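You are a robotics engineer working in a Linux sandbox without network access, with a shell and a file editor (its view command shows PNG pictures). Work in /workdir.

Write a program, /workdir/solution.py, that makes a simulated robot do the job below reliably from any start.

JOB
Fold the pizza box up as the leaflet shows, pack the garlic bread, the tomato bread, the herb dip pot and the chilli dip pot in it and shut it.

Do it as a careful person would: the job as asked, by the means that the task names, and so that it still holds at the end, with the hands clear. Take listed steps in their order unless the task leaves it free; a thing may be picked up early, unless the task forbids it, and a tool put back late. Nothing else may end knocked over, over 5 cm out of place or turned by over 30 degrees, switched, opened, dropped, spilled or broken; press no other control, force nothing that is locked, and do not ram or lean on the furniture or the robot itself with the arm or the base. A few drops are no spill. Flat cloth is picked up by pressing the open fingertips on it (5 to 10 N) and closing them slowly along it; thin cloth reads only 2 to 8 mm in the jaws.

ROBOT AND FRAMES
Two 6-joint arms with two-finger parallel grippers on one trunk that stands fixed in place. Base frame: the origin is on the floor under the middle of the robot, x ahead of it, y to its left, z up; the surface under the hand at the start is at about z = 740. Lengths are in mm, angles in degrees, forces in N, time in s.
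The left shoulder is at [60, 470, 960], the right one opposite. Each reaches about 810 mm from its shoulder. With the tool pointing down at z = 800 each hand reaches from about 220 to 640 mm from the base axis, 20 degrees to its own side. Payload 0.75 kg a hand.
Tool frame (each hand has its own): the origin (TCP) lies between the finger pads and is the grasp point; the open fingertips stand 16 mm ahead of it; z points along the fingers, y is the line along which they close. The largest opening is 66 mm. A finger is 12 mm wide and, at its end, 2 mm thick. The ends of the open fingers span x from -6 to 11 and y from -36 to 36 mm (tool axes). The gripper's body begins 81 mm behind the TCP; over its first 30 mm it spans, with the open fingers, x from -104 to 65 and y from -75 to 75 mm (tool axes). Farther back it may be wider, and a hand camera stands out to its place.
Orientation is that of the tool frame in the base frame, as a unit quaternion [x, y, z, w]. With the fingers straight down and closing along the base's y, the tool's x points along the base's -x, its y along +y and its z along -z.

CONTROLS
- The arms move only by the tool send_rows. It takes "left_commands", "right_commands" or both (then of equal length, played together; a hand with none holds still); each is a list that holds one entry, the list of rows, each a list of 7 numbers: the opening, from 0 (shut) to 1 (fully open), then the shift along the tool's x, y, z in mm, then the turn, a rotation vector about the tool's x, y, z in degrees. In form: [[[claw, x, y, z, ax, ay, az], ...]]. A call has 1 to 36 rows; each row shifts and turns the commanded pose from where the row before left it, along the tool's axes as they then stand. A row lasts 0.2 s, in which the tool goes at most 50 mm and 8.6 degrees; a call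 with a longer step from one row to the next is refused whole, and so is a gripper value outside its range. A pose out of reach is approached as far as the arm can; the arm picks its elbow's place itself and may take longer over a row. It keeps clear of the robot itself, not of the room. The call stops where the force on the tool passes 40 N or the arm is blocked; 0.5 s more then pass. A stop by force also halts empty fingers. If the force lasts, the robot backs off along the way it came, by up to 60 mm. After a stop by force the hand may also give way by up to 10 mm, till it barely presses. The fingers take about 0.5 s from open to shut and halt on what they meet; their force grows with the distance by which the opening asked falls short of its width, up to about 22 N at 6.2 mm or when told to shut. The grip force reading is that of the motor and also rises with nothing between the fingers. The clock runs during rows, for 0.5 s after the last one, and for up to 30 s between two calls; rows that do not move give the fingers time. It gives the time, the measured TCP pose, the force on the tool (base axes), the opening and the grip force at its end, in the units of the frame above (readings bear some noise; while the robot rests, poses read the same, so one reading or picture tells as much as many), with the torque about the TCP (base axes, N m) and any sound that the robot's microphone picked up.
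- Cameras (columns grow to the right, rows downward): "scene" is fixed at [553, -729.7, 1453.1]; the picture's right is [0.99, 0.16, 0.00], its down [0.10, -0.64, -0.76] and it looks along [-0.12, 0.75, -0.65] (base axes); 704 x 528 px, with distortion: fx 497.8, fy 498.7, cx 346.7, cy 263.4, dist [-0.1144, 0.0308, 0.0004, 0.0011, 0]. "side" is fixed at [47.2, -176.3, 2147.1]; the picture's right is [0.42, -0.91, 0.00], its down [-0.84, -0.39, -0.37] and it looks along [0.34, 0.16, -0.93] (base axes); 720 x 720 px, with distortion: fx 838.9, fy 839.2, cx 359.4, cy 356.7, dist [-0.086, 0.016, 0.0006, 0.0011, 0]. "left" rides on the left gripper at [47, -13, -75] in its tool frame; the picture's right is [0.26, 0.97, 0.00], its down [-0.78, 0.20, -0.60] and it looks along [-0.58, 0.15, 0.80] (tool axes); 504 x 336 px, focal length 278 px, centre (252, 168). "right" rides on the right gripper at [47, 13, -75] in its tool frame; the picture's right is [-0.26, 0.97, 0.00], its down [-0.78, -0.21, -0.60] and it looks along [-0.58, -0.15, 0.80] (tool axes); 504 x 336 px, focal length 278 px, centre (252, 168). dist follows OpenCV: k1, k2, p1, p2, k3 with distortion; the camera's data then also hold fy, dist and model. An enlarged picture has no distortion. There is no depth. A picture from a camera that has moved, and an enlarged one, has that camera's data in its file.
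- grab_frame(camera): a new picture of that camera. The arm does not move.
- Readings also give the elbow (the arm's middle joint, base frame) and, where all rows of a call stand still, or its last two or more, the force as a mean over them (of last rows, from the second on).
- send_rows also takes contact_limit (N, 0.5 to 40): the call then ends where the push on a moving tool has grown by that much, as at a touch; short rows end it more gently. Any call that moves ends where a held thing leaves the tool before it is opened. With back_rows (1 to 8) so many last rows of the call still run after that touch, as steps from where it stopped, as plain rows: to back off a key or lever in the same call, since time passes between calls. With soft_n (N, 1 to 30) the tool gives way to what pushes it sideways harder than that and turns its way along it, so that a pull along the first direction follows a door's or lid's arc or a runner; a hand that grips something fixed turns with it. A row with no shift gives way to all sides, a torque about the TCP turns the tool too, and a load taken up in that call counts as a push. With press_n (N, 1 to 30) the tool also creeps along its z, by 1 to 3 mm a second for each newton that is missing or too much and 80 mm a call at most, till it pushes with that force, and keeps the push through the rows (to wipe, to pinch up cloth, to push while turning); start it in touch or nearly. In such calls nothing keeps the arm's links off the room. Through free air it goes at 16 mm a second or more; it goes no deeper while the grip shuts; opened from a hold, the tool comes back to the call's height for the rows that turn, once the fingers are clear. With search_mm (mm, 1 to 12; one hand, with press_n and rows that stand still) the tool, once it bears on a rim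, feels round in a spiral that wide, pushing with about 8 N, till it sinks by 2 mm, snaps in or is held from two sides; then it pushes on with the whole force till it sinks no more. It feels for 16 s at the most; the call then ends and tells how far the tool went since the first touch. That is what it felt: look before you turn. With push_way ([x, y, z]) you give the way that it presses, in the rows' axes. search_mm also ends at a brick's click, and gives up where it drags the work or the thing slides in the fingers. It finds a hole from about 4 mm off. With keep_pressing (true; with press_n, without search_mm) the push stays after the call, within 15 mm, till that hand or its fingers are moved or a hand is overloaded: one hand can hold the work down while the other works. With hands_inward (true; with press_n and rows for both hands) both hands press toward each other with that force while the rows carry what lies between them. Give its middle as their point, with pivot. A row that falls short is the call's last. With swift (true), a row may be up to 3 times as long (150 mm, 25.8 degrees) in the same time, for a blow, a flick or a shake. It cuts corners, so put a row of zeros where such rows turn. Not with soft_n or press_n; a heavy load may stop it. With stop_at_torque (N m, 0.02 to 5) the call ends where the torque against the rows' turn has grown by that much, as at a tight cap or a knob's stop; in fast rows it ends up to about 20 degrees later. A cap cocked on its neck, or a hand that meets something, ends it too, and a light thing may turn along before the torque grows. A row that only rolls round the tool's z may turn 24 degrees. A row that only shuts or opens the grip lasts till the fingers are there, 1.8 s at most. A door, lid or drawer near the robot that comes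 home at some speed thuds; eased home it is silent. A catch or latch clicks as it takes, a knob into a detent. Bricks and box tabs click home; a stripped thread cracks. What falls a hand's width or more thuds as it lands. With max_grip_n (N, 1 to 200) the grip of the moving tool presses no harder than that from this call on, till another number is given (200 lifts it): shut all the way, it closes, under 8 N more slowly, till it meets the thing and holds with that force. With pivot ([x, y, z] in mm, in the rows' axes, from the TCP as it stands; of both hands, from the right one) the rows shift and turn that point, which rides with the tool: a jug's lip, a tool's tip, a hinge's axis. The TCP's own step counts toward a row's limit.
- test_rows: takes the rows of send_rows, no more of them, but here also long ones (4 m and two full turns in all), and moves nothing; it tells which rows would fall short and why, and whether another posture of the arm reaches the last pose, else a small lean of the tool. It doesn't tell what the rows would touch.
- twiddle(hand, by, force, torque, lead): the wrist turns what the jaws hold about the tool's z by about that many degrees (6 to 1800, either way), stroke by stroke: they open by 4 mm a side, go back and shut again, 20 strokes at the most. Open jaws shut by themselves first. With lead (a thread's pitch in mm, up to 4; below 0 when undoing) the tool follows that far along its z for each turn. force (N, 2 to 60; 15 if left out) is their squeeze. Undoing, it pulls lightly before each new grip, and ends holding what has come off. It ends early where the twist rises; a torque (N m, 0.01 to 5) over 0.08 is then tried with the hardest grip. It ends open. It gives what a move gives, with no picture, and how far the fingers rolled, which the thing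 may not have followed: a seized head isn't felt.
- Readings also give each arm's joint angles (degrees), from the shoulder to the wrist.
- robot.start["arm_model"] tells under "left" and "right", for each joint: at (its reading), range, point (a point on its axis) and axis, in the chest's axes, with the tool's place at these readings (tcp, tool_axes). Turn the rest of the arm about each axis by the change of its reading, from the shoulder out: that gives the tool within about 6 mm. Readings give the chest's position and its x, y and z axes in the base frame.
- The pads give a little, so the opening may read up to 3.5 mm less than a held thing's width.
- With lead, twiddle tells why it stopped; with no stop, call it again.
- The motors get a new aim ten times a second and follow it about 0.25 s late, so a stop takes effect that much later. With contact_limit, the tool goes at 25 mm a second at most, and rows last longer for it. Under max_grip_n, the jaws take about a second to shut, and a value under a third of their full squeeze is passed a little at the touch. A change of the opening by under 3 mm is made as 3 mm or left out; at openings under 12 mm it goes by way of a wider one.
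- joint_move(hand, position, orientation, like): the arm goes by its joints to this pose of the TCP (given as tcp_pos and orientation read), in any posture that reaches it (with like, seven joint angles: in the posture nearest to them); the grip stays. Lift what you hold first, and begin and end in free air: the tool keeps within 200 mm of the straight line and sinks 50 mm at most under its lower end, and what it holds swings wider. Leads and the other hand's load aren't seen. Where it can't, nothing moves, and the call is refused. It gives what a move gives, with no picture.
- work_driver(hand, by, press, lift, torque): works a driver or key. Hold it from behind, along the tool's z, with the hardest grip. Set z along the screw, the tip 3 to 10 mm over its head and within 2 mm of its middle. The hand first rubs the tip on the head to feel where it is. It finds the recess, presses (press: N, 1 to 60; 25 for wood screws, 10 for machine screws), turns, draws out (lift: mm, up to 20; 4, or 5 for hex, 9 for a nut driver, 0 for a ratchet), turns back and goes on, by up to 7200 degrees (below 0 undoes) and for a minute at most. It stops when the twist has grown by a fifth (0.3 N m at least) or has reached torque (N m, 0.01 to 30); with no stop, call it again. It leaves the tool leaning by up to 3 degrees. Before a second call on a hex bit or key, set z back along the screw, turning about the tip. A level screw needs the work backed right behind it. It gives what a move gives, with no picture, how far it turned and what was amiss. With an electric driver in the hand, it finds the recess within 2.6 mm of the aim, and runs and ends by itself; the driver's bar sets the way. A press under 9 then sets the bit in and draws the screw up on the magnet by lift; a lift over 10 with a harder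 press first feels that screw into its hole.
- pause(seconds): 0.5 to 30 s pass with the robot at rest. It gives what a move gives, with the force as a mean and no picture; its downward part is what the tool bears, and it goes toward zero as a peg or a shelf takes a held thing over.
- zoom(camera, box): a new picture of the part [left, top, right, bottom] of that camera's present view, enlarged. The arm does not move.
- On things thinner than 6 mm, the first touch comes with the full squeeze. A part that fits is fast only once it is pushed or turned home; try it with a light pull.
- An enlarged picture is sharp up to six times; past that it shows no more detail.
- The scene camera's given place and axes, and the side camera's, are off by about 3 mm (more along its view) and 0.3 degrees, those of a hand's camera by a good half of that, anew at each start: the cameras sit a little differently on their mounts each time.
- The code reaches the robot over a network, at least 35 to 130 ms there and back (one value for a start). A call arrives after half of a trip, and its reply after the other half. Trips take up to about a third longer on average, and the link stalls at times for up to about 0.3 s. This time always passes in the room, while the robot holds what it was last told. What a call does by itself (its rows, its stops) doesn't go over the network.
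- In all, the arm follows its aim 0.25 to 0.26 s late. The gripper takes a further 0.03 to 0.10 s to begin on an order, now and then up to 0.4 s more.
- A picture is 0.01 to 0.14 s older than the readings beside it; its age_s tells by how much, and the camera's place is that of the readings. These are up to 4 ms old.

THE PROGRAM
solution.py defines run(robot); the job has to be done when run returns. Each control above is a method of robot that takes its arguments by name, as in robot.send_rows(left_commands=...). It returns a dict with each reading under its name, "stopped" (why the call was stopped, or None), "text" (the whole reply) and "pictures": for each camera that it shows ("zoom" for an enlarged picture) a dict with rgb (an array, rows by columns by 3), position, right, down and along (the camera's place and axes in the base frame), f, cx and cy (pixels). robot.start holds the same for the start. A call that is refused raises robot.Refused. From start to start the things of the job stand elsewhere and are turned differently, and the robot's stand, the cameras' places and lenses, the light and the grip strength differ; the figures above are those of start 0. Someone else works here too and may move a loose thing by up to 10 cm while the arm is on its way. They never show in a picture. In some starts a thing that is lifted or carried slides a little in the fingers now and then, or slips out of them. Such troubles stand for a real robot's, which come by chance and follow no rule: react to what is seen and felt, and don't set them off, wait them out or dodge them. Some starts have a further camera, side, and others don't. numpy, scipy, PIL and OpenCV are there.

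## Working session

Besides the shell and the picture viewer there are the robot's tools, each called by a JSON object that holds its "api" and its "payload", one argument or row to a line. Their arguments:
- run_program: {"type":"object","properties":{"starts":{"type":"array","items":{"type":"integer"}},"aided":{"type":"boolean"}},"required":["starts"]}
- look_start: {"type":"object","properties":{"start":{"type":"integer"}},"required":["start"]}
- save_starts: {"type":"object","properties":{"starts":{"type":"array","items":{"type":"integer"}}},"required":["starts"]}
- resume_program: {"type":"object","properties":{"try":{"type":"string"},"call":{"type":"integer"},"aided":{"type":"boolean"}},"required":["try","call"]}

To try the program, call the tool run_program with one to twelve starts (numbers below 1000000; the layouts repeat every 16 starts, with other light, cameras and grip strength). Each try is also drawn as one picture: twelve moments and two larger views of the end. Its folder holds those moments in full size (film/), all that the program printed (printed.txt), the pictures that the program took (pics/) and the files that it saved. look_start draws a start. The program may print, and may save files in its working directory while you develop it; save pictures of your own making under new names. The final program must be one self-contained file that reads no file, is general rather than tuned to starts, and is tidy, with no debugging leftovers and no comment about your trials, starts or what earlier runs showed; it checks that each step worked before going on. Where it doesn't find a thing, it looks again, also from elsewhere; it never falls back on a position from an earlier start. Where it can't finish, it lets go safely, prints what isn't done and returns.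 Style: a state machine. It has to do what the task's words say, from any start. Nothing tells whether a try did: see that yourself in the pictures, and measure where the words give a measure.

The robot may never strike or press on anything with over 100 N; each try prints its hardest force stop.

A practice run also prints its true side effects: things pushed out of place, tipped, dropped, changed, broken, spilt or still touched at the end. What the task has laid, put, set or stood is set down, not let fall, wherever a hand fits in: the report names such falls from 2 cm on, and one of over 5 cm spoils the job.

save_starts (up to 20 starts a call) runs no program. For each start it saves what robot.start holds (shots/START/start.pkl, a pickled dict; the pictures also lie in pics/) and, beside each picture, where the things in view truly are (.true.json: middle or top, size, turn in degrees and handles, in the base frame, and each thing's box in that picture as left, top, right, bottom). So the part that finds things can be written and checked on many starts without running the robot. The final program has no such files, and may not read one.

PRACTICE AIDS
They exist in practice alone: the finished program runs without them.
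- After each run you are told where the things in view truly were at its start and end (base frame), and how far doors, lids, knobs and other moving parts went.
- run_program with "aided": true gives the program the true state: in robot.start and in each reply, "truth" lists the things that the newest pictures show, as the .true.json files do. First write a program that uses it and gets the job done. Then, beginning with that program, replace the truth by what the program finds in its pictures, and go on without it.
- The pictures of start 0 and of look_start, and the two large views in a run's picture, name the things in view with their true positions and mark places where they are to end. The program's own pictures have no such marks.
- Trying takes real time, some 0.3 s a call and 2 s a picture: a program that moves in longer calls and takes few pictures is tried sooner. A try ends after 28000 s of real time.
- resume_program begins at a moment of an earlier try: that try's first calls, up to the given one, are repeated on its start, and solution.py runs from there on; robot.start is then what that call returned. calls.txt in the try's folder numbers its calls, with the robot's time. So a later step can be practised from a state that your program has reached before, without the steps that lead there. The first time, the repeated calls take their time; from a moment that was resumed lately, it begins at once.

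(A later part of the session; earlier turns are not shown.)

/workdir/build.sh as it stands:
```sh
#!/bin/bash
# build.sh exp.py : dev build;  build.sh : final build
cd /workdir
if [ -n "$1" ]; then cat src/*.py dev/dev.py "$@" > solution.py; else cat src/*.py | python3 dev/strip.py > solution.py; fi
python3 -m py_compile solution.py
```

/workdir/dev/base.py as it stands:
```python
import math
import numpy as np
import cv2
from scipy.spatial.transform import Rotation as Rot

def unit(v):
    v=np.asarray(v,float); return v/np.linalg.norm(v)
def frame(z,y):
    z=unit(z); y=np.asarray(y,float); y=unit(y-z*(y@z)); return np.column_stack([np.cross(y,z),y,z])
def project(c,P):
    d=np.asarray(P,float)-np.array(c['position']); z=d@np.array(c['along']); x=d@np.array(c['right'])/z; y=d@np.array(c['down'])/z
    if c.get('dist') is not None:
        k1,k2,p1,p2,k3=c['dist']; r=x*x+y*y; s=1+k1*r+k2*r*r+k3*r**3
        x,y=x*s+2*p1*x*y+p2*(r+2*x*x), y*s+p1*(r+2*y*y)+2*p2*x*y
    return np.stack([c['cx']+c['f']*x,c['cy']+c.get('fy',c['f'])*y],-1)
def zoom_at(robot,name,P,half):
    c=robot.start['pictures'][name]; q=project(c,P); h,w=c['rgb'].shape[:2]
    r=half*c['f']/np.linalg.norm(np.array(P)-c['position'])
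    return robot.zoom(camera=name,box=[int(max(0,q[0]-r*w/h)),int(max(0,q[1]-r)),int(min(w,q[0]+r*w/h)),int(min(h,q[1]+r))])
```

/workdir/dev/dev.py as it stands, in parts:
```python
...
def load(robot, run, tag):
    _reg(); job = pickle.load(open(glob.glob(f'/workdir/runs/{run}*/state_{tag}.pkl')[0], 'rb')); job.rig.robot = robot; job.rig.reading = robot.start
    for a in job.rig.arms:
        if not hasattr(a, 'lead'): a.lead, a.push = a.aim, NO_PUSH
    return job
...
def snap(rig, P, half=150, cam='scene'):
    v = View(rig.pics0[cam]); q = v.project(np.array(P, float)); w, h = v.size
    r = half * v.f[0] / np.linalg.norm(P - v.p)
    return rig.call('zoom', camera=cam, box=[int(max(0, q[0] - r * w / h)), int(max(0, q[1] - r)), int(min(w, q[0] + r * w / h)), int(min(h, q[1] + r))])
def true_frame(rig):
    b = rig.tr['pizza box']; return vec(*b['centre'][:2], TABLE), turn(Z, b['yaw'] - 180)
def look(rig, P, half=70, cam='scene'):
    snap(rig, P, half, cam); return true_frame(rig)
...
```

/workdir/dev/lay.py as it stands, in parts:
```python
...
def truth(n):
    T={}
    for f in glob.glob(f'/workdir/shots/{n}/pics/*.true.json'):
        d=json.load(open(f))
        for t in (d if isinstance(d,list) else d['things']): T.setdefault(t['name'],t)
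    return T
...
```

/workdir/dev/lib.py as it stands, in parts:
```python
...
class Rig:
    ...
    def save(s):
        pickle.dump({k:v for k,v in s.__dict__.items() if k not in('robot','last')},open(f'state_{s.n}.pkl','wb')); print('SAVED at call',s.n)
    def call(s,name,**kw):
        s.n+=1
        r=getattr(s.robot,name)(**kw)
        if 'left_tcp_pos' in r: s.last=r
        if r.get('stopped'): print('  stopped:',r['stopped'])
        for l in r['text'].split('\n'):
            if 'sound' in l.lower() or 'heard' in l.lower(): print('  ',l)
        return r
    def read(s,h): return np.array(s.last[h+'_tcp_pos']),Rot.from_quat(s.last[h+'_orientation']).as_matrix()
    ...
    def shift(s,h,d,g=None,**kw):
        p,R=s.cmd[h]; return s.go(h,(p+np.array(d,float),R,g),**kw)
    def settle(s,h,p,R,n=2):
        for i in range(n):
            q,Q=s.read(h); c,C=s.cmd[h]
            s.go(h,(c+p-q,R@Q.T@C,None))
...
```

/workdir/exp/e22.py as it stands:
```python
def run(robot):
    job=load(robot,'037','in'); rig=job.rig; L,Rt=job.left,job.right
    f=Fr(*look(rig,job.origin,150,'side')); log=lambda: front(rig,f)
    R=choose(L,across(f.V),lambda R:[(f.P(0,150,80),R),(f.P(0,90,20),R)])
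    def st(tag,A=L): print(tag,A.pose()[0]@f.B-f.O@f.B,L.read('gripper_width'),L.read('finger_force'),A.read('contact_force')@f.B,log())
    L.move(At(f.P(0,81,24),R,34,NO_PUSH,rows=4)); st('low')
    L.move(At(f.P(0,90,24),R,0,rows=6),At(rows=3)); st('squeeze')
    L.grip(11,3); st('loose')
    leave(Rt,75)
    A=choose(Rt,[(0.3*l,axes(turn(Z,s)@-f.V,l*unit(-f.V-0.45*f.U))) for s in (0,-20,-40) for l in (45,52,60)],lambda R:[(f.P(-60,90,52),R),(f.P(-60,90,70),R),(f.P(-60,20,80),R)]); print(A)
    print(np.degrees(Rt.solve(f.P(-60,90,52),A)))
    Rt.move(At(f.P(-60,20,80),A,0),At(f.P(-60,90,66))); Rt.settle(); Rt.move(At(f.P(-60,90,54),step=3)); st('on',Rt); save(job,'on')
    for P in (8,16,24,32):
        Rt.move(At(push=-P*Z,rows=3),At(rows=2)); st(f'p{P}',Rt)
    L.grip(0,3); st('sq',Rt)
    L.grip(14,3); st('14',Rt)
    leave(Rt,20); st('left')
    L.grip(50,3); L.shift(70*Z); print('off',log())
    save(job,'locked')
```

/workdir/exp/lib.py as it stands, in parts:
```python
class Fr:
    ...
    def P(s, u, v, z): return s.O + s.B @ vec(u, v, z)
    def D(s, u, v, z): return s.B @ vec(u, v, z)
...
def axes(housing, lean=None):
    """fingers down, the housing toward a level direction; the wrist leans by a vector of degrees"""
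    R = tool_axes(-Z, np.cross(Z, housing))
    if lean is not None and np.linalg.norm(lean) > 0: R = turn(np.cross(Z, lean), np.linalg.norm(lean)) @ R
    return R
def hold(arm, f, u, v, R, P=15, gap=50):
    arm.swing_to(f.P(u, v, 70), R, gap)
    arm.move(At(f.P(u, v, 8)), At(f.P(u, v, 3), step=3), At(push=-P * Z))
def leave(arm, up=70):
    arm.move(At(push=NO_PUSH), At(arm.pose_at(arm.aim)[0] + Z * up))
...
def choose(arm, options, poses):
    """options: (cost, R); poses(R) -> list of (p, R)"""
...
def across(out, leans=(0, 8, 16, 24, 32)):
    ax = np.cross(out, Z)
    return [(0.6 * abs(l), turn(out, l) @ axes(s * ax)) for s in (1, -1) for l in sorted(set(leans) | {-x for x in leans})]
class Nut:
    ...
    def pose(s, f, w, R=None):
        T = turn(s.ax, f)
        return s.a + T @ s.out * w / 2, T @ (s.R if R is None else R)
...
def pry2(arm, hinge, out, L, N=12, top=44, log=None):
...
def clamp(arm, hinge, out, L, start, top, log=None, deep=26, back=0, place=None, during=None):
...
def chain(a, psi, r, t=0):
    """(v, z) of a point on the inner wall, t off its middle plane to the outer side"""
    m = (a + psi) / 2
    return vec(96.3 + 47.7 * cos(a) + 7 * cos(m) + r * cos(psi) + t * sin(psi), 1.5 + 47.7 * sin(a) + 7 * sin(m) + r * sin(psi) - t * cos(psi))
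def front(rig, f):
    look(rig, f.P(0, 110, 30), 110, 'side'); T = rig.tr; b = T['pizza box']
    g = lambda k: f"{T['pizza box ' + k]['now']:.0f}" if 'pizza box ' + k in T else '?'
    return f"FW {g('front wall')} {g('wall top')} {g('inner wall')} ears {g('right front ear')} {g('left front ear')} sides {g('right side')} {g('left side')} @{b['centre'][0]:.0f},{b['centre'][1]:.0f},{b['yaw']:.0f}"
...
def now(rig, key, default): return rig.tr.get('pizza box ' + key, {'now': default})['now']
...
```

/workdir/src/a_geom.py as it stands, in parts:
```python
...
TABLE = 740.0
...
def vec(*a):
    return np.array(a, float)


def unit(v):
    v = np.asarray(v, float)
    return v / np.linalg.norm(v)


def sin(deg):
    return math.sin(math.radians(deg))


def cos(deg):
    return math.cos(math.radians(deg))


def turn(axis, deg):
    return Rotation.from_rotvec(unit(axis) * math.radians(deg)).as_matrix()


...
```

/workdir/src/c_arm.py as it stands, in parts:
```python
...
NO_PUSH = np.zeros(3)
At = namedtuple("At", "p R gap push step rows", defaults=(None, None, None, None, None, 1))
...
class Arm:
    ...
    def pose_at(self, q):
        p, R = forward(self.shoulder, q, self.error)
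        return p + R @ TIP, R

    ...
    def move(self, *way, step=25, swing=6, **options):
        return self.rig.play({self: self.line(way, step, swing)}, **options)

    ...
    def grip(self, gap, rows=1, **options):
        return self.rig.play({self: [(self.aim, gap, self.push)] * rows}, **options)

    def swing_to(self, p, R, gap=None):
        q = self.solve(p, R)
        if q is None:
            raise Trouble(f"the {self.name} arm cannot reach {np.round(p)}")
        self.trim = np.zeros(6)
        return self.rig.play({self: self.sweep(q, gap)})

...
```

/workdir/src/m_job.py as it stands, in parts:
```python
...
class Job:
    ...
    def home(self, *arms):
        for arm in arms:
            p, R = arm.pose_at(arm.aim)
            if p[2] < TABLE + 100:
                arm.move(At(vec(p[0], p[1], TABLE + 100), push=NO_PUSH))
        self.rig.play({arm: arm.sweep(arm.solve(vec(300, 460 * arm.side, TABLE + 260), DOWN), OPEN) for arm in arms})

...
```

```bash
cd /workdir; python3 - <<'EOF'
s=open('exp/e22.py').read()
s=s.replace("Rt.move(At(f.P(-60,20,80),A,0),At(f.P(-60,90,66)))","Rt.shift(-80*f.V+40*Z); Rt.swing_to(f.P(-60,-40,120),A,0); Rt.move(At(f.P(-60,20,80),A,0),At(f.P(-60,90,66)))")
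open('exp/e22.py','w').write(s)
EOF
./build.sh exp/lib.py exp/e22.py
```

```text
(no output)
```

{"api": "resume_program", "payload": {
  "try": "037_start0",
  "call": 402,
  "aided": true
}}

```text
start 0: the program ran to its end; ended at 867 s after 37 calls; force stops 0; side effects: pizza inner is still touched; picture: runs/042_start0/film.png
truly, at the start (base frame, mm): pizza box middle [421.0, 93.0, 741.0], turned 170.0 degrees; garlic bread middle [545.0, 350.0, 750.0], turned -57.0 degrees; pizza box inside top [421.0, 91.0, 743.0], turned 170.0 degrees; tomato bread middle [670.0, 433.0, 750.0], turned -63.0 degrees; herb dip pot middle [491.0, -306.0, 751.0], turned -114.0 degrees; chilli dip pot middle [623.0, -308.0, 751.0], turned -76.0 degrees; pizza box right front ear middle [328.0, 233.0, 741.0], turned to -0.0 degrees (shut 90.0, open 0.0); pizza box front wall middle [441.0, 212.0, 741.0], turned to -0.0 degrees (shut 90.0, open 0.0); pizza box wall top middle [446.0, 239.0, 741.0], turned to -0.0 degrees (shut 90.0, open 0.0); pizza box inner wall middle [450.0, 265.0, 741.0], turned to 0.0 degrees (shut 90.0, open 0.0); pizza box right side middle [307.0, 112.0, 741.0], turned to 0.0 degrees (shut 90.0, open 0.0); pizza box lid middle [382.0, -140.0, 741.0], turned to 0.0 degrees (shut 90.0, open 0.0); pizza box right lid wing middle [277.0, -126.0, 741.0], turned to 0.0 degrees (shut 90.0, open 0.0); pizza box back wall middle [401.0, -26.0, 741.0], turned to -0.0 degrees (shut 90.0, open 0.0); pizza box right back ear middle [287.0, -7.0, 741.0], turned to 0.0 degrees (shut 90.0, open 0.0); pizza box lid flap middle [364.0, -250.0, 741.0], turned to 0.0 degrees (shut 90.0, open 0.0)
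truly, at the end (base frame, mm): pizza box middle [379.0, 104.0, 741.0], turned 176.0 degrees; garlic bread middle [545.0, 350.0, 750.0], turned -57.0 degrees; pizza box inside top [378.0, 102.0, 743.0], turned 176.0 degrees; tomato bread middle [670.0, 433.0, 750.0], turned -63.0 degrees; herb dip pot middle [491.0, -306.0, 751.0], turned -114.0 degrees; chilli dip pot middle [623.0, -308.0, 751.0], turned -76.0 degrees; pizza box right front ear middle [320.0, 203.0, 768.0], turned to 85.4 degrees (shut 90.0, open 0.0); pizza box inner wall middle [384.0, 198.0, 793.0], turned to 71.5 degrees (shut 90.0, open 0.0); pizza box wall top middle [386.0, 222.0, 787.0], turned to 41.4 degrees (shut 90.0, open 0.0); pizza box right side middle [285.0, 110.0, 766.0], turned to 85.0 degrees (shut 90.0, open 0.0); pizza box front wall middle [385.0, 212.0, 763.0], turned to 62.0 degrees (shut 90.0, open 0.0); pizza box left front ear middle [449.0, 195.0, 768.0], turned to 85.8 degrees (shut 90.0, open 0.0); pizza box left side middle [472.0, 98.0, 766.0], turned to 85.0 degrees (shut 90.0, open 0.0); pizza box right back ear middle [306.0, 15.0, 768.0], turned to 89.6 degrees (shut 90.0, open 0.0); pizza box back wall middle [371.0, -17.0, 742.0], turned to 0.0 degrees (shut 90.0, open 0.0); pizza box left back ear middle [439.0, 5.0, 768.0], turned to 85.8 degrees (shut 90.0, open 0.0)
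truly, parts that move: pizza box right front ear turns from 90 (shut) to 0 (open) degrees: -0 at the start, -0 to 90 on the way, 85.4 at the end; pizza box front wall turns from 90 (shut) to 0 (open) degrees: -0 at the start, -0 to 90.4 on the way, 62 at the end; pizza box wall top turns from 90 (shut) to 0 (open) degrees: -0 at the start, -0 to 74.1 on the way, 41.4 at the end; pizza box inner wall turns from 90 (shut) to 0 (open) degrees: 0 at the start, 0 to 116.7 on the way, 71.5 at the end; pizza box right side turns from 90 (shut) to 0 (open) degrees: 0 at the start, 0 to 88.8 on the way, 85 at the end; pizza box lid turns from 90 (shut) to 0 (open) degrees: 0 at the start, -0.2 to 0 on the way, -0.2 at the end; pizza box right lid wing turns from 90 (shut) to 0 (open) degrees: 0 at the start, 0 to 0.2 on the way, 0.2 at the end; pizza box back wall turns from 90 (shut) to 0 (open) degrees: -0 at the start, -0 to 0.3 on the way, 0 at the end
low [ 0.7 85.3 25.6] 33.0 2.6 [-4.6  4.6  0. ] FW 88 69 71 ears 90 90 sides 87 87 @380,105,177
squeeze [ 1.6 95.7 25.4] 8.4 22.0 [ 3.4 -2.5  0.2] FW 90 70 110 ears 90 90 sides 88 88 @381,105,176
loose [ 1.7 94.3 28. ] 12.6 6.4 [ 1.8 -1.8 -0.3] FW 89 63 108 ears 90 90 sides 88 88 @381,105,176
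[[ 0.6  0.8  0.3]
 [ 0.5 -0.6  0.6]
 [ 0.7 -0.2 -0.7]]
[  69.4   57.1   57.9  -11.6   19.  -148.1]
on [-58.9  90.4  58.1] 11.8 4.5 [-1.9 -5.5  3. ] FW 90 63 109 ears 90 90 sides 88 88 @382,105,176
SAVED on call 420 t 850.3
  STOP 852.3 stopped in row 5 (left hand): the held thing left the tool; the commanded pose is now the measured one
p8 [-61.3  81.8  37. ] 12.0 3.3 [-1.3 -2.7 -0.2] FW 90 62 110 ears 90 90 sides 88 88 @382,104,176
p16 [-58.7  80.   34.2] 12.3 3.1 [ 3.7  8.8 16.6] FW 90 62 110 ears 90 90 sides 88 88 @382,104,176
p24 [-55.3  76.7  31.3] 12.3 3.5 [ 4.3  7.2 23.7] FW 90 62 110 ears 90 90 sides 88 88 @382,104,177
p32 [-53.5  75.3  29.1] 12.3 3.6 [ 4.7  8.4 30.4] FW 90 62 110 ears 90 90 sides 88 88 @382,104,177
sq [-53.2  74.9  28.7] 8.4 13.4 [ 4.6  5.4 31.5] FW 90 63 117 ears 90 90 sides 88 88 @381,103,176
14 [-52.8  74.3  27.8] 14.8 1.3 [ 3.9  4.7 29.8] FW 89 60 106 ears 90 90 sides 88 88 @381,103,176
left [ 1.4 91.9 30.3] 14.8 2.7 [-1.  -0.2  0.6] FW 89 59 106 ears 90 90 sides 88 88 @380,103,176
off FW 62 41 72 ears 86 86 sides 85 85 @379,104,176
SAVED locked call 439 t 867.2
```

```bash
cd /workdir; python3 - <<'EOF'
import sys; sys.path.insert(0,'dev')
from lay import *
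acc={}
for n in range(16):
    T=truth(n); b=T['pizza box']; O=vec(*b['centre'])
    fw,ld=T.get('pizza box inner wall'),T.get('pizza box lid flap')
    if not(fw and ld): continue
    V=unit(vec(*fw['centre'])-vec(*ld['centre'])); B=np.c_[np.cross(V,Z),V,Z]
    for k,t in T.items():
        if 'pivot' in t:
            for w,p in (('c',t['centre']),('p',t['pivot']),('h',t.get('handles',[None])[0])):
                if p: acc.setdefault((k[10:],w),[]).append((vec(*p)-O)@B)
for k,a in sorted(acc.items()): print(k,len(a),np.mean(a,0).round(2)[:2],np.std(a,0).round(1)[:2])
EOF
python3 - <<'EOF'
s=open('/workdir/exp/e22.py').read()
import re
s=re.sub(r"A=choose\(Rt.*print\(A\)","A=axes(f.V,-72*f.V)",s)
s=s.replace("f.P(-60,90,52)","f.P(-55,102,56)").replace("Rt.swing_to(f.P(-60,-40,120),A,0); Rt.move(At(f.P(-60,20,80),A,0),At(f.P(-60,90,66))); Rt.settle(); Rt.move(At(f.P(-60,90,54),step=3))","Rt.swing_to(f.P(-55,0,120),A,0); Rt.move(At(f.P(-55,102,72))); Rt.settle(); Rt.move(At(f.P(-55,102,58),step=3))").replace("L.grip(11,3); st('loose')","L.grip(0,3,max_grip_n=12); st('loose')").replace("L.grip(0,3); st('sq',Rt)","L.grip(0,3,max_grip_n=200); st('sq',Rt)")
open('/workdir/exp/e22.py','w').write(s)
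EOF
./build.sh exp/lib.py exp/e22.py
```

```text
('back wall', 'c') 5 [  -0.25 -120.37] [0.3 0.4]
('back wall', 'p') 5 [ -0.26 -96.46] [0.4 0.6]
('front wall', 'c') 5 [ -0.17 120.94] [0.4 0.2]
('front wall', 'p') 5 [-0.14 96.63] [0.3 0.4]
('inner wall', 'c') 5 [2.000e-02 1.752e+02] [0.3 0.5]
('inner wall', 'h') 5 [-1.5000e-01  1.9089e+02] [0.4 0.5]
('inner wall', 'p') 5 [ -0.2  151.49] [0.2 0.5]
('left back ear', 'c') 1 [ 115.33 -119.95] [0. 0.]
('left back ear', 'h') 1 [ 105.71 -140.26] [0. 0.]
('left back ear', 'p') 1 [116.04 -92.67] [0. 0.]
('left front ear', 'c') 1 [115.86 123.37] [0. 0.]
('left front ear', 'h') 1 [105.37 145.62] [0. 0.]
('left front ear', 'p') 1 [116.17  93.36] [0. 0.]
('left lid wing', 'c') 2 [ 105.32 -239.35] [0.3 0.4]
('left lid wing', 'h') 2 [ 118.79 -249.73] [0.2 0.3]
('left lid wing', 'p') 2 [  86.96 -235.94] [0.2 0.3]
('lid', 'c') 5 [ 2.000e-02 -2.361e+02] [0.4 0.2]
('lid', 'p') 5 [  -0.21 -144.48] [0.3 0.4]
('lid flap', 'c') 5 [ 2.0000e-02 -3.4699e+02] [0.3 0.4]
('lid flap', 'h') 5 [-2.500e-01 -3.595e+02] [0.6 0.5]
('lid flap', 'p') 5 [ 5.0000e-02 -3.2752e+02] [0.5 0.3]
('right back ear', 'c') 5 [-115.59 -120.02] [0.2 0.6]
('right back ear', 'h') 5 [-111.34 -140.67] [0.4 0.4]
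('right back ear', 'p') 5 [-116.21  -92.94] [0.3 0.6]
('right front ear', 'c') 3 [-115.23  122.56] [0.4 0.2]
('right front ear', 'h') 3 [-111.1   145.19] [0.6 0.3]
('right front ear', 'p') 3 [-116.02   93.37] [0.2 0.2]
('right lid wing', 'c') 5 [-105.88 -239.2 ] [0.3 0.6]
('right lid wing', 'h') 5 [-119.26 -250.45] [0.4 0.4]
('right lid wing', 'p') 5 [ -86.96 -236.27] [0.4 0.2]
('right side', 'c') 3 [-115.93    0.32] [0.3 0.3]
('right side', 'p') 3 [-9.147e+01 -8.000e-02] [0.5 0.1]
('wall top', 'c') 5 [-2.000e-02  1.485e+02] [0.4 0.5]
('wall top', 'p') 5 [1.0000e-02 1.4466e+02] [0.3 0.5]
```

{"api": "resume_program", "payload": {
  "try": "037_start0",
  "call": 402,
  "aided": true
}}

```text
start 0: the program ran to its end; ended at 860 s after 34 calls; force stops 0; side effects: none; picture: runs/043_start0/film.png
truly, at the start (base frame, mm): pizza box middle [421.0, 93.0, 741.0], turned 170.0 degrees; garlic bread middle [545.0, 350.0, 750.0], turned -57.0 degrees; pizza box inside top [421.0, 91.0, 743.0], turned 170.0 degrees; tomato bread middle [670.0, 433.0, 750.0], turned -63.0 degrees; herb dip pot middle [491.0, -306.0, 751.0], turned -114.0 degrees; chilli dip pot middle [623.0, -308.0, 751.0], turned -76.0 degrees; pizza box right front ear middle [328.0, 233.0, 741.0], turned to -0.0 degrees (shut 90.0, open 0.0); pizza box front wall middle [441.0, 212.0, 741.0], turned to -0.0 degrees (shut 90.0, open 0.0); pizza box wall top middle [446.0, 239.0, 741.0], turned to -0.0 degrees (shut 90.0, open 0.0); pizza box inner wall middle [450.0, 265.0, 741.0], turned to 0.0 degrees (shut 90.0, open 0.0); pizza box right side middle [307.0, 112.0, 741.0], turned to 0.0 degrees (shut 90.0, open 0.0); pizza box lid middle [382.0, -140.0, 741.0],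 turned to 0.0 degrees (shut 90.0, open 0.0); pizza box right lid wing middle [277.0, -126.0, 741.0], turned to 0.0 degrees (shut 90.0, open 0.0); pizza box back wall middle [401.0, -26.0, 741.0], turned to -0.0 degrees (shut 90.0, open 0.0); pizza box right back ear middle [287.0, -7.0, 741.0], turned to 0.0 degrees (shut 90.0, open 0.0); pizza box lid flap middle [364.0, -250.0, 741.0], turned to 0.0 degrees (shut 90.0, open 0.0)
truly, at the end (base frame, mm): pizza box middle [383.0, 104.0, 741.0], turned 177.0 degrees; garlic bread middle [545.0, 350.0, 750.0], turned -57.0 degrees; pizza box inside top [383.0, 103.0, 743.0], turned 177.0 degrees; tomato bread middle [670.0, 433.0, 750.0], turned -63.0 degrees; herb dip pot middle [491.0, -306.0, 751.0], turned -114.0 degrees; chilli dip pot middle [623.0, -308.0, 751.0], turned -76.0 degrees; pizza box right front ear middle [325.0, 201.0, 766.0], turned to 89.6 degrees (shut 90.0, open 0.0); pizza box wall top middle [387.0, 198.0, 790.0], turned to 79.8 degrees (shut 90.0, open 0.0); pizza box inner wall middle [387.0, 194.0, 767.0], turned to 99.2 degrees (shut 90.0, open 0.0); pizza box front wall middle [388.0, 201.0, 766.0], turned to 89.5 degrees (shut 90.0, open 0.0); pizza box left front ear middle [450.0, 195.0, 766.0], turned to 89.6 degrees (shut 90.0, open 0.0); pizza box right side middle [291.0, 109.0, 766.0], turned to 88.8 degrees (shut 90.0, open 0.0); pizza box left side middle [475.0, 100.0, 766.0], turned to 88.8 degrees (shut 90.0, open 0.0); pizza box right back ear middle [314.0, 14.0, 766.0], turned to 89.6 degrees (shut 90.0, open 0.0); pizza box left back ear middle [444.0, 6.0, 766.0], turned to 85.9 degrees (shut 90.0, open 0.0); pizza box back wall middle [378.0, -16.0, 741.0], turned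 to -0.0 degrees (shut 90.0, open 0.0)
truly, parts that move: pizza box right front ear turns from 90 (shut) to 0 (open) degrees: -0 at the start, -0 to 90.4 on the way, 89.6 at the end; pizza box front wall turns from 90 (shut) to 0 (open) degrees: -0 at the start, -0 to 90.6 on the way, 89.5 at the end; pizza box wall top turns from 90 (shut) to 0 (open) degrees: -0 at the start, -0 to 79.9 on the way, 79.8 at the end; pizza box inner wall turns from 90 (shut) to 0 (open) degrees: 0 at the start, 0 to 112.8 on the way, 99.2 at the end; pizza box right side turns from 90 (shut) to 0 (open) degrees: 0 at the start, 0 to 88.8 on the way, 88.8 at the end; pizza box lid turns from 90 (shut) to 0 (open) degrees: 0 at the start, -0.2 to 0 on the way, -0.2 at the end; pizza box right lid wing turns from 90 (shut) to 0 (open) degrees: 0 at the start, 0 to 0.2 on the way, 0.2 at the end; pizza box back wall turns from 90 (shut) to 0 (open) degrees: -0 at the start, -0 to 0.4 on the way, -0 at the end
low [ 0.6 85.2 25.5] 33.0 2.5 [-3.8  3.8 -0.7] FW 88 69 71 ears 90 90 sides 87 87 @380,105,177
squeeze [ 1.6 95.8 25.3] 8.7 13.6 [ 3.9 -2.9 -5.4] FW 90 68 111 ears 90 90 sides 88 88 @381,105,176
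loose [ 1.6 95.8 25.4] 8.7 13.2 [ 3.  -2.2 -6.3] FW 90 68 112 ears 90 90 sides 88 88 @381,105,176
[ 60.6  62.1  64.1 -53.4 -30.6  41.5]
  swing [ 45.6  25.8  97.3  39.5  34.6 111.2] [ 54.9  40.1  96.4 -48.4 -40.   30.9] [325.1 -30.2 839.4] [445.4 107.9 863.1]
on [-57.4 102.2  59.2] 8.7 13.9 [-2.1 -7.7  5.1] FW 90 67 113 ears 90 90 sides 88 88 @385,107,177
SAVED on call 418 t 845.0
p8 [-58.1 102.3  57.8] 8.4 13.7 [3.8 6.8 8.8] FW 90 67 113 ears 90 90 sides 88 88 @385,106,177
p16 [-58.7 101.7  57.5] 8.4 13.2 [ 3.1  8.7 15.7] FW 90 67 113 ears 90 90 sides 88 88 @385,105,177
p24 [-59.  101.3  57.1] 8.7 13.6 [ 2.5  5.9 23.9] FW 90 69 111 ears 90 90 sides 88 88 @384,105,177
p32 [-59.  101.2  56.5] 8.7 13.5 [ 3.   6.1 31.3] FW 90 75 106 ears 90 90 sides 89 89 @384,105,177
sq [-58.8 100.7  56.1] 8.7 14.1 [ 1.6  8.4 32.9] FW 90 77 103 ears 90 90 sides 89 89 @384,105,177
  >> 854.2 heard: click, click
14 [-61.1 100.8  54.7] 13.7 0.1 [ 1.1  3.6 31.2] FW 91 80 99 ears 90 90 sides 89 89 @383,104,177
left [ 4.5 94.7 29.7] 13.7 0.1 [ 2.8 -1.3 -1.9] FW 90 80 99 ears 90 90 sides 89 89 @383,104,177
off FW 90 80 99 ears 90 90 sides 89 89 @383,104,177
SAVED locked call 436 t 860.1
```

```bash
cd /workdir; cat >> exp/lib.py <<'EOF'
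def roll_in(L, f, log, fw=80, r0=33, r1=33, last=240):
    rig = L.rig; log()
    a0=now(rig,'front wall',50); ps0=a0+now(rig,'wall top',9)+now(rig,'inner wall',15)
    R=choose(L,across(f.V),lambda R:[(f.P(0,150,80),R),(f.P(0,90,20),R)])
    R0=R; R=turn(f.U,-15)@R; y=R[:,1]*np.sign(R[:,1]@f.V)
    def st(a,ps,gap=None,F=0,dv=0):
        if ps<=105: e=chain(a,ps,47.7,1.5)+vec(9+dv,-12)
        else: e=chain(a,ps,np.interp(ps,[180,240],[r0,r1]),2.5)+vec(4*max(sin(ps),0)+3*np.clip((230-ps)/40,0,1),0)
        if gap is None: gap=min(66,(98.5+25*cos(a)-e[0])/(y@f.V))
        return At(f.P(0,*e)+y*gap/2,R,gap,push=F*(-sin(ps)*f.V+cos(ps)*Z))
    L.swing_to(st(a0,ps0,50,0,10).p+50*Z,R,50); L.move(st(a0,ps0,50,0,10))
    way=[(a0,ps0,50),(65,85,50,1),(75,105,50,1),(fw,120,60,2),(fw,135,66,2),(fw,150,66,2),(fw,165,66,3),(fw,180,66,4),(fw,195,56,4),(fw,210,None,5),(fw+3,225,None,5),(88,last,None,5)]
    L.move(*[st(*x) for x in way],step=6); print(log())
    return R0
EOF
cat > exp/e23.py <<'EOF'
def run(robot):
    job=load(robot,'036','front'); rig=job.rig; L,Rt=job.left,job.right
    f=Fr(*look(rig,job.origin,150,'side')); log=lambda: front(rig,f)
    R=roll_in(L,f,log,r0=26,r1=36)
    def st(tag,A=L): print(tag,A.pose()[0]@f.B-f.O@f.B,L.read('gripper_width'),L.read('finger_force'),A.read('contact_force')@f.B,log())
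    L.move(At(f.P(0,83,20),R,31,NO_PUSH,rows=4)); st('low')
    L.move(At(f.P(0,90,22),R,0,rows=6),At(rows=3)); st('squeeze')
    L.move(At(f.P(0,93,22),push=-25*Z,rows=4)); st('p25')
    for z in (19,16,13,10):
        L.move(At(f.P(0,93,z),push=-30*Z,rows=3)); st(f'z{z}')
    L.move(At(push=NO_PUSH,rows=4)); st('none')
    L.grip(40,3); L.shift(70*Z); print('off',log())
    save(job,'locked')
EOF
./build.sh exp/lib.py exp/e23.py
```

```text
(no output)
```

{"api": "resume_program", "payload": {
  "try": "036_start0",
  "call": 395,
  "aided": true
}}

```text
start 0: the program ran to its end; ended at 842 s after 28 calls; force stops 2, the hardest at 40 N; side effects: none; picture: runs/044_start0/film.png
truly, at the start (base frame, mm): pizza box middle [421.0, 93.0, 741.0], turned 170.0 degrees; garlic bread middle [545.0, 350.0, 750.0], turned -57.0 degrees; pizza box inside top [421.0, 91.0, 743.0], turned 170.0 degrees; tomato bread middle [670.0, 433.0, 750.0], turned -63.0 degrees; herb dip pot middle [491.0, -306.0, 751.0], turned -114.0 degrees; chilli dip pot middle [623.0, -308.0, 751.0], turned -76.0 degrees; pizza box right front ear middle [328.0, 233.0, 741.0], turned to -0.0 degrees (shut 90.0, open 0.0); pizza box front wall middle [441.0, 212.0, 741.0], turned to -0.0 degrees (shut 90.0, open 0.0); pizza box wall top middle [446.0, 239.0, 741.0], turned to -0.0 degrees (shut 90.0, open 0.0); pizza box inner wall middle [450.0, 265.0, 741.0], turned to 0.0 degrees (shut 90.0, open 0.0); pizza box right side middle [307.0, 112.0, 741.0], turned to 0.0 degrees (shut 90.0, open 0.0); pizza box lid middle [382.0, -140.0, 741.0], turned to 0.0 degrees (shut 90.0, open 0.0); pizza box right lid wing middle [277.0, -126.0, 741.0], turned to 0.0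 degrees (shut 90.0, open 0.0); pizza box back wall middle [401.0, -26.0, 741.0], turned to -0.0 degrees (shut 90.0, open 0.0); pizza box right back ear middle [287.0, -7.0, 741.0], turned to 0.0 degrees (shut 90.0, open 0.0); pizza box lid flap middle [364.0, -250.0, 741.0], turned to 0.0 degrees (shut 90.0, open 0.0)
truly, at the end (base frame, mm): pizza box middle [381.0, 112.0, 742.0], turned 177.0 degrees; garlic bread middle [545.0, 350.0, 750.0], turned -57.0 degrees; pizza box inside top [380.0, 110.0, 743.0], turned 177.0 degrees; tomato bread middle [670.0, 433.0, 750.0], turned -63.0 degrees; herb dip pot middle [491.0, -306.0, 751.0], turned -114.0 degrees; chilli dip pot middle [623.0, -308.0, 751.0], turned -76.0 degrees; pizza box back wall middle [373.0, -9.0, 742.0], turned to -0.1 degrees (shut 90.0, open 0.0); pizza box inner wall middle [387.0, 217.0, 800.0], turned to 36.8 degrees (shut 90.0, open 0.0); pizza box right back ear middle [308.0, 23.0, 768.0], turned to 89.6 degrees (shut 90.0, open 0.0); pizza box left back ear middle [442.0, 13.0, 768.0], turned to 85.8 degrees (shut 90.0, open 0.0); pizza box wall top middle [388.0, 237.0, 782.0], turned to 55.5 degrees (shut 90.0, open 0.0); pizza box front wall middle [387.0, 223.0, 760.0], turned to 51.3 degrees (shut 90.0, open 0.0); pizza box right front ear middle [321.0, 210.0, 769.0], turned to 88.6 degrees (shut 90.0, open 0.0); pizza box left front ear middle [451.0, 202.0, 769.0], turned to 88.6 degrees (shut 90.0, open 0.0); pizza box right side middle [286.0, 117.0, 766.0], turned to 83.4 degrees (shut 90.0, open 0.0); pizza box left side middle [475.0, 106.0, 766.0], turned to 83.8 degrees (shut 90.0, open 0.0)
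truly, parts that move: pizza box right front ear turns from 90 (shut) to 0 (open) degrees: -0 at the start, -0 to 90.3 on the way, 88.6 at the end; pizza box front wall turns from 90 (shut) to 0 (open) degrees: -0 at the start, -0 to 88.7 on the way, 51.3 at the end; pizza box wall top turns from 90 (shut) to 0 (open) degrees: -0 at the start, -0 to 97.1 on the way, 55.5 at the end; pizza box inner wall turns from 90 (shut) to 0 (open) degrees: 0 at the start, 0 to 65.5 on the way, 36.8 at the end; pizza box right side turns from 90 (shut) to 0 (open) degrees: 0 at the start, 0 to 90 on the way, 83.4 at the end; pizza box lid turns from 90 (shut) to 0 (open) degrees: 0 at the start, -0.2 to 0 on the way, -0.2 at the end; pizza box right lid wing turns from 90 (shut) to 0 (open) degrees: 0 at the start, 0 to 0 on the way, 0 at the end; pizza box back wall turns from 90 (shut) to 0 (open) degrees: -0 at the start, -0.1 to 0.2 on the way, -0.1 at the end
FW 88 97 52 ears 90 90 sides 90 90 @380,105,177
low [ 1.1 85.6 23.7] 31.4 3.0 [-5.3  4.6  4.2] FW 89 96 45 ears 90 90 sides 90 90 @380,105,177
squeeze [ 1.3 91.6 24.4] 18.2 21.6 [ 4.9 -4.5 -4.6] FW 89 96 63 ears 90 90 sides 90 90 @380,105,177
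p25 [ 1.3 91.9 24.1] 18.2 21.6 [ 5.3 -5.7 23.7] FW 89 96 63 ears 90 90 sides 90 90 @380,105,177
z19 [ 1.4 91.8 24. ] 18.2 20.9 [ 0.6 -2.3 30.8] FW 89 96 64 ears 90 90 sides 90 90 @380,105,177
z16 [ 1.4 91.9 24. ] 17.9 20.8 [-2.2 -1.5 33.3] FW 89 96 64 ears 90 90 sides 90 90 @380,105,177
  STOP 833.2 stopped in row 3 (left hand): the force on the tool passed its limit at 40 N (the readings are from after the stop); the commanded pose is now the mea
z13 [ 1.2 91.7 24.3] 17.9 20.5 [0.7 1.4 0.7] FW 89 95 64 ears 90 90 sides 90 90 @381,105,177
  STOP 835.6 stopped in row 4 (left hand): the force on the tool passed its limit at 40 N (the readings are from after the stop); the commanded pose is now the mea
z10 [ 1.7 91.3 22.1] 18.5 21.7 [0.4 0.9 0.1] FW 89 95 65 ears 90 90 sides 90 90 @381,105,177
none [ 1.8 91.2 22.3] 18.5 21.5 [0.4 0.7 0.2] FW 89 94 66 ears 90 90 sides 90 90 @381,105,177
off FW 51 56 37 ears 89 89 sides 83 84 @381,112,177
SAVED locked call 423 t 841.7
```

```bash
cd /workdir; cat >> exp/lib.py <<'EOF'
def lidlog(rig, f, P=None):
    T={}
    look(rig, f.P(0,-150,60) if P is None else P, 200, 'side'); T.update(rig.tr)
    g = lambda k: f"{T['pizza box ' + k]['now']:.0f}" if 'pizza box ' + k in T else '?'
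    b = T.get('pizza box')
    return f"BW {g('back wall')} lid {g('lid')} flap {g('lid flap')} wings {g('right lid wing')} {g('left lid wing')} " + (f"@{b['centre'][0]:.0f},{b['centre'][1]:.0f},{b['yaw']:.0f} t{b['tilt']}" if b else '')
def carry(L, f, g):
    T = g.B @ f.B.T
    R = choose(L, across(f.V), lambda R: [(f.P(0,93,25),R),(g.P(0,93,25),T@R)])
    L.swing_to(f.P(0,93,80),R,40); L.move(At(f.P(0,93,25))); L.grip(0,max_grip_n=200)
    L.move(At(g.P(0,93,25),T@R),step=10); L.settle(); L.grip(40,3); L.shift(60*Z)
EOF
cat > exp/e24.py <<'EOF'
def run(robot):
    job=load(robot,'043','locked'); rig=job.rig; L,Rt=job.left,job.right
    Rt.move(At(Rt.pose_at(Rt.aim)[0]+vec(0,-60,60))); job.home(Rt)
    f=Fr(*look(rig,job.origin,150,'side')); log=lambda: lidlog(rig,f)
    g=Fr(vec(410,140,TABLE),turn(Z,0)); carry(L,f,g); print(log()); f=Fr(*true_frame(rig))
    p=f.P(0,-150,3)
    hold(L,f,0,-150,choose(L,[(0.3*abs(l-40),axes(-f.V,l*f.V)) for l in (35,40,45)],lambda R:[(p,R),(p+70*Z,R)]),P=18,gap=10)
    print(np.degrees(L.aim))
    for name,h,out,Ln in (('flap',(0,-327.5),(0,-1),38.3),('near',(-87,-265),(-1,0),40),('far',(87,-265),(1,0),40)):
        key={'flap':'lid flap','near':'right lid wing','far':'left lid wing'}[name]
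        H=lambda: (f.P(*h,1.5),f.D(*out,0))
        print(name); pry2(Rt,f.P(*h,3),H()[1],Ln); print(log()); f=Fr(*true_frame(rig))
        clamp(Rt,*H(),Ln,now(rig,key,18),30 if name!='flap' else 8,log,deep=22); f=Fr(*true_frame(rig))
        if name!='flap':
            clamp(Rt,*H(),Ln,now(rig,key,38),54,log,deep=24,during=lambda at: rig.call('pause',seconds=9)); f=Fr(*true_frame(rig))
    leave(L); job.home(L,Rt); print(log()); look(rig,f.P(0,-130,0),230,'scene')
    save(job,'wings')
EOF
./build.sh exp/lib.py exp/e24.py
```

```text
(no output)
```

{"api": "resume_program", "payload": {
  "try": "043_start0",
  "call": 436,
  "aided": true
}}

```text
start 0: the program ran to its end; ended at 1093 s after 130 calls; force stops 0; side effects: none; picture: runs/045_start0/film.png
truly, at the start (base frame, mm): pizza box middle [421.0, 93.0, 741.0], turned 170.0 degrees; garlic bread middle [545.0, 350.0, 750.0], turned -57.0 degrees; pizza box inside top [421.0, 91.0, 743.0], turned 170.0 degrees; tomato bread middle [670.0, 433.0, 750.0], turned -63.0 degrees; herb dip pot middle [491.0, -306.0, 751.0], turned -114.0 degrees; chilli dip pot middle [623.0, -308.0, 751.0], turned -76.0 degrees; pizza box right front ear middle [328.0, 233.0, 741.0], turned to -0.0 degrees (shut 90.0, open 0.0); pizza box front wall middle [441.0, 212.0, 741.0], turned to -0.0 degrees (shut 90.0, open 0.0); pizza box wall top middle [446.0, 239.0, 741.0], turned to -0.0 degrees (shut 90.0, open 0.0); pizza box inner wall middle [450.0, 265.0, 741.0], turned to 0.0 degrees (shut 90.0, open 0.0); pizza box right side middle [307.0, 112.0, 741.0], turned to 0.0 degrees (shut 90.0, open 0.0); pizza box lid middle [382.0, -140.0, 741.0], turned to 0.0 degrees (shut 90.0, open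 0.0); pizza box right lid wing middle [277.0, -126.0, 741.0], turned to 0.0 degrees (shut 90.0, open 0.0); pizza box back wall middle [401.0, -26.0, 741.0], turned to -0.0 degrees (shut 90.0, open 0.0); pizza box right back ear middle [287.0, -7.0, 741.0], turned to 0.0 degrees (shut 90.0, open 0.0); pizza box lid flap middle [364.0, -250.0, 741.0], turned to 0.0 degrees (shut 90.0, open 0.0)
truly, at the end (base frame, mm): pizza box middle [416.0, 139.0, 742.0], turned 177.0 degrees; garlic bread middle [545.0, 350.0, 750.0], turned -57.0 degrees; pizza box inside top [416.0, 138.0, 743.0], turned 177.0 degrees; tomato bread middle [670.0, 433.0, 750.0], turned -63.0 degrees; herb dip pot middle [491.0, -306.0, 751.0], turned -114.0 degrees; chilli dip pot middle [623.0, -308.0, 751.0], turned -76.0 degrees; pump barrel middle [405.0, -492.0, 794.0], turned -90.0 degrees; pump plunger middle [405.0, -438.0, 811.0], turned -90.0 degrees; pump barrel middle [405.0, -382.0, 794.0], turned -90.0 degrees; pump plunger middle [405.0, -548.0, 811.0], turned -90.0 degrees; pizza box right front ear middle [358.0, 236.0, 766.0], turned to 89.6 degrees (shut 90.0, open 0.0); pizza box wall top middle [421.0, 233.0, 790.0], turned to 78.3 degrees (shut 90.0, open 0.0); pizza box front wall middle [421.0, 236.0, 766.0], turned to 89.5 degrees (shut 90.0, open 0.0); pizza box inner wall middle [421.0, 229.0, 767.0], turned to 100.6 degrees (shut 90.0, open 0.0); sauce jar middle [570.0, -545.0, 780.0], turned -93.0 degrees; pizza box lid flap middle [401.0, -201.0, 756.0], turned to 46.5 degrees (shut 90.0, open 0.0)
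truly, parts that move: pizza box right front ear turns from 90 (shut) to 0 (open) degrees: -0 at the start, -0 to 89.6 on the way, 89.6 at the end; pizza box front wall turns from 90 (shut) to 0 (open) degrees: -0 at the start, -0 to 90.6 on the way, 89.5 at the end; pizza box wall top turns from 90 (shut) to 0 (open) degrees: -0 at the start, -0 to 79.9 on the way, 78.3 at the end; pizza box inner wall turns from 90 (shut) to 0 (open) degrees: 0 at the start, 0 to 112.8 on the way, 100.6 at the end; pizza box right side turns from 90 (shut) to 0 (open) degrees: 0 at the start, 0 to 88.8 on the way, 88.6 at the end; pizza box lid turns from 90 (shut) to 0 (open) degrees: 0 at the start, -0.2 to 1.5 on the way, 0.1 at the end; pizza box right lid wing turns from 90 (shut) to 0 (open) degrees: 0 at the start, 0 to 141 on the way, 83.1 at the end; pizza box back wall turns from 90 (shut) to 0 (open) degrees: -0 at the start, -0.3 to 0.4 on the way, -0.1 at the end
BW 0 lid ? flap ? wings ? ? @411,138,180 t0
[-45.5  49.8  81.4 -57.1  31.3  88.5]
flap
lean 0.0 q [  36.7   34.8  100.1    3.8   43.3 -146.2]
w66 f0 M0.41 F(-5,19) tip(-0.7,-0.8) | w58 f11 M-0.21 F(-5,19) tip(2.1,-0.9) | w57 | w57 | w55 | w46 | w37 | w37 f12 M-0.03 F(12,20) tip(18.5,0.4) | None
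BW -0 lid 0 flap 22 wings 0 0 @412,143,-179 t0
  roll w2.5 f22 M-0.01 F(4,7) BW -0 lid 0 flap 92 wings 0 0 @412,143,-179 t0
  off BW -0 lid 0 flap 47 wings 0 0 @412,143,-179 t0
near
lean 0.0 q [ 52.   33.1 103.5   4.1  41.4 137.8]
w65 f0 M0.65 F(-1,24) tip(1.1,0.3) | w57 f10 M0.18 F(2,30) tip(8.3,-0.5) | w55 | w55 | w53 | w46 | w40 | w40 f8 M-0.17 F(10,26) tip(17.4,1.1) | None
BW -0 lid 0 flap 47 wings 24 0 @413,145,-179 t0
  roll w2.2 f22 M-0.17 F(4,7) BW -0 lid 0 flap 47 wings 116 0 @413,145,-179 t0
  off BW -0 lid 0 flap 47 wings 58 0 @413,145,-179 t0
  roll w2.2 f21 M-2.63 F(17,8) BW -0 lid 0 flap 47 wings 141 1 @413,142,-179 t0
  off BW -0 lid 0 flap 47 wings 83 1 @413,143,-179 t0
far
lean 0.0 q [ 36.6  58.4  52.    4.1  68.  -57.6]
w65 f0 M-0.61 F(3,25) tip(-0.8,-2.0) | w62 f11 M-0.47 F(2,25) tip(-0.7,-2.1) | w62 | w61 | w59 | w52 | w42 | w42 f8 M0.18 F(10,14) tip(8.8,-0.8) | None
BW -0 lid 0 flap 47 wings 83 26 @416,141,178 t0
  roll w2.2 f22 M-0.09 F(1,9) BW -0 lid 0 flap 47 wings 83 119 @416,141,178 t0
  off BW -0 lid 0 flap 47 wings 83 60 @416,140,178 t0
  roll w2.5 f22 M-5.40 F(1,18) BW -0 lid 0 flap 46 wings 83 139 @416,140,178 t0
  off BW -0 lid 0 flap 46 wings 83 81 @416,139,177 t0
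BW ? lid ? flap 46 wings ? ? @416,139,177 t0
SAVED wings call 566 t 1092.7
```

```bash
cd /workdir; cat >> exp/lib.py <<'EOF'
def lidpt(b, l, s, d=0):
    """(v,z) of a point s along the lid and d to its inner side"""
    t=b+l
    return vec(-96.5-48*cos(b)-s*cos(t)+d*sin(t), 1.5+48*sin(b)+s*sin(t)+d*cos(t))
def split(t): b=min(90,0.56*t); return b,t-b
def lidlog(rig, f, P=None):
    T={}
    for cam,P,h in (('scene',f.P(0,-120,80),170),('side',f.P(0,-120,80),150)):
        snap(rig,P,h,cam); T.update(rig.tr)
    rig.tr=T
    g = lambda k: f"{T['pizza box ' + k]['now']:.0f}" if 'pizza box ' + k in T else '?'
    b = T.get('pizza box')
    return f"BW {g('back wall')} lid {g('lid')} flap {g('lid flap')} wings {g('right lid wing')} {g('left lid wing')} sides {g('right side')} {g('left side')} " + (f"@{b['centre'][0]:.0f},{b['centre'][1]:.0f},{b['yaw']:.0f} t{b['tilt']}" if b else '')
EOF
cat > exp/e25.py <<'EOF'
def run(robot):
    job=load(robot,'045','wings'); rig=job.rig; L,Rt=job.left,job.right
    f=Fr(*look(rig,job.origin,150,'side')); log=lambda: lidlog(rig,f)
    R=choose(L,across(f.V),lambda R:[(f.P(0,93,25),R)])
    L.swing_to(f.P(0,93,80),R,40); L.move(At(f.P(0,93,25))); L.grip(0,max_grip_n=200); L.move(At(push=-6*Z))
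    def fl(t,ph,r=14):
        c=lidpt(*split(t),183); return f.P(0,*(c+r*vec(-cos(ph),sin(ph))))
    R0=choose(Rt,across(f.V,(0,8,16)),lambda R:[(fl(0,60),turn(f.U,30)@R),(fl(70,70),turn(f.U,20)@R),(f.P(0,-96,215),turn(f.U,40)@R),(f.P(0,20,100),turn(f.U,45)@R)])
    A=lambda l: turn(f.U,l)@R0
    Rt.swing_to(fl(0,60,60),A(30),30); Rt.move(At(fl(0,60))); Rt.grip(0)
    Rt.move(*[At(fl(t,60+t/3),A(30-t/3)) for t in range(10,51,10)]); print(log())
    def push(t,s,lean,d=-4):
        Rr=A(lean); y=Rr[:,1]*np.sign(Rr[:,1]@f.V); p=f.P(0,*lidpt(*split(t),s,0))
        return At(p+Rr[:,2]*20+y*(33-3),Rr,66)
    Rt.move(push(55,183,15)._replace(rows=4)); print(log())
    for t,lean in ((70,25),(85,35),(100,45),(115,50)):
        Rt.move(push(t,183,lean),step=10); print(t,Rt.read('contact_force')@f.B,log())
    save(job,'up')
EOF
./build.sh exp/lib.py exp/e25.py
```

```text
(no output)
```

{"api": "resume_program", "payload": {
  "try": "045_start0",
  "call": 566,
  "aided": true
}}

```text
start 0: the program ran to its end; ended at 1117 s after 27 calls; force stops 0; side effects: pizza front is still touched; pizza inner is still touched; picture: runs/046_start0/film.png
truly, at the start (base frame, mm): pizza box middle [421.0, 93.0, 741.0], turned 170.0 degrees; garlic bread middle [545.0, 350.0, 750.0], turned -57.0 degrees; pizza box inside top [421.0, 91.0, 743.0], turned 170.0 degrees; tomato bread middle [670.0, 433.0, 750.0], turned -63.0 degrees; herb dip pot middle [491.0, -306.0, 751.0], turned -114.0 degrees; chilli dip pot middle [623.0, -308.0, 751.0], turned -76.0 degrees; pizza box right front ear middle [328.0, 233.0, 741.0], turned to -0.0 degrees (shut 90.0, open 0.0); pizza box front wall middle [441.0, 212.0, 741.0], turned to -0.0 degrees (shut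 90.0, open 0.0); pizza box wall top middle [446.0, 239.0, 741.0], turned to -0.0 degrees (shut 90.0, open 0.0); pizza box inner wall middle [450.0, 265.0, 741.0], turned to 0.0 degrees (shut 90.0, open 0.0); pizza box right side middle [307.0, 112.0, 741.0], turned to 0.0 degrees (shut 90.0, open 0.0); pizza box lid middle [382.0, -140.0, 741.0], turned to 0.0 degrees (shut 90.0, open 0.0); pizza box right lid wing middle [277.0, -126.0, 741.0], turned to 0.0 degrees (shut 90.0, open 0.0); pizza box back wall middle [401.0, -26.0, 741.0], turned to -0.0 degrees (shut 90.0, open 0.0); pizza box right back ear middle [287.0, -7.0, 741.0], turned to 0.0 degrees (shut 90.0, open 0.0); pizza box lid flap middle [364.0, -250.0, 741.0], turned to 0.0 degrees (shut 90.0, open 0.0)
truly, at the end (base frame, mm): pizza box middle [417.0, 139.0, 741.0], turned 178.0 degrees; garlic bread middle [545.0, 350.0, 750.0], turned -57.0 degrees; pizza box inside top [417.0, 138.0, 743.0], turned 178.0 degrees; tomato bread middle [670.0, 433.0, 750.0], turned -63.0 degrees; herb dip pot middle [491.0, -306.0, 751.0], turned -114.0 degrees; chilli dip pot middle [623.0, -308.0, 751.0], turned -76.0 degrees; pizza box wall top middle [420.0, 233.0, 790.0], turned to 78.2 degrees (shut 90.0, open 0.0); pizza box inner wall middle [420.0, 230.0, 767.0], turned to 102.1 degrees (shut 90.0, open 0.0); pizza box front wall middle [420.0, 236.0, 766.0], turned to 89.7 degrees (shut 90.0, open 0.0); pizza box left side middle [509.0, 136.0, 766.0], turned to 88.7 degrees (shut 90.0, open 0.0); pizza box right side middle [325.0, 143.0, 766.0], turned to 88.7 degrees (shut 90.0, open 0.0); pizza box left back ear middle [478.0, 42.0, 766.0], turned to 85.6 degrees (shut 90.0, open 0.0); pizza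 box right back ear middle [348.0, 48.0, 766.0], turned to 89.4 degrees (shut 90.0, open 0.0); pizza box back wall middle [413.0, 19.0, 743.0], turned to 4.5 degrees (shut 90.0, open 0.0); pizza box right lid wing middle [320.0, -71.0, 812.0], turned to 83.1 degrees (shut 90.0, open 0.0); pizza box left lid wing middle [499.0, -78.0, 812.0], turned to 80.5 degrees (shut 90.0, open 0.0)
truly, parts that move: pizza box right front ear turns from 90 (shut) to 0 (open) degrees: -0 at the start, -0 to 89.6 on the way, 89.6 at the end; pizza box front wall turns from 90 (shut) to 0 (open) degrees: -0 at the start, -0 to 89.9 on the way, 89.7 at the end; pizza box wall top turns from 90 (shut) to 0 (open) degrees: -0 at the start, -0 to 79.8 on the way, 78.2 at the end; pizza box inner wall turns from 90 (shut) to 0 (open) degrees: 0 at the start, 0 to 102.1 on the way, 102.1 at the end; pizza box right side turns from 90 (shut) to 0 (open) degrees: 0 at the start, 0 to 88.8 on the way, 88.7 at the end; pizza box lid turns from 90 (shut) to 0 (open) degrees: 0 at the start, 0 to 77.7 on the way, 77.7 at the end; pizza box right lid wing turns from 90 (shut) to 0 (open) degrees: 0 at the start, 0 to 141 on the way, 83.1 at the end; pizza box back wall turns from 90 (shut) to 0 (open) degrees: -0 at the start, -0.3 to 4.5 on the way, 4.5 at the end
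BW ? lid 15 flap 30 wings 83 81 sides 89 89 @416,138,177 t1
BW ? lid 22 flap 116 wings 83 81 sides 89 89 @417,139,178 t0
70 [-3.1 -5.2  3. ] BW ? lid 50 flap 103 wings 83 81 sides 89 89 @417,139,178 t0
85 [-3.4 -6.7  1.5] BW ? lid 65 flap 83 wings 83 81 sides 89 89 @417,139,178 t0
100 [-4.5 -6.4  0.1] BW ? lid 78 flap 71 wings 83 81 sides 89 89 @417,139,178 t0
115 [-5.3 -7.7  0.3] BW 4 lid ? flap ? wings 83 81 sides 89 89 @417,139,178 t0
SAVED up call 593 t 1117.2
```

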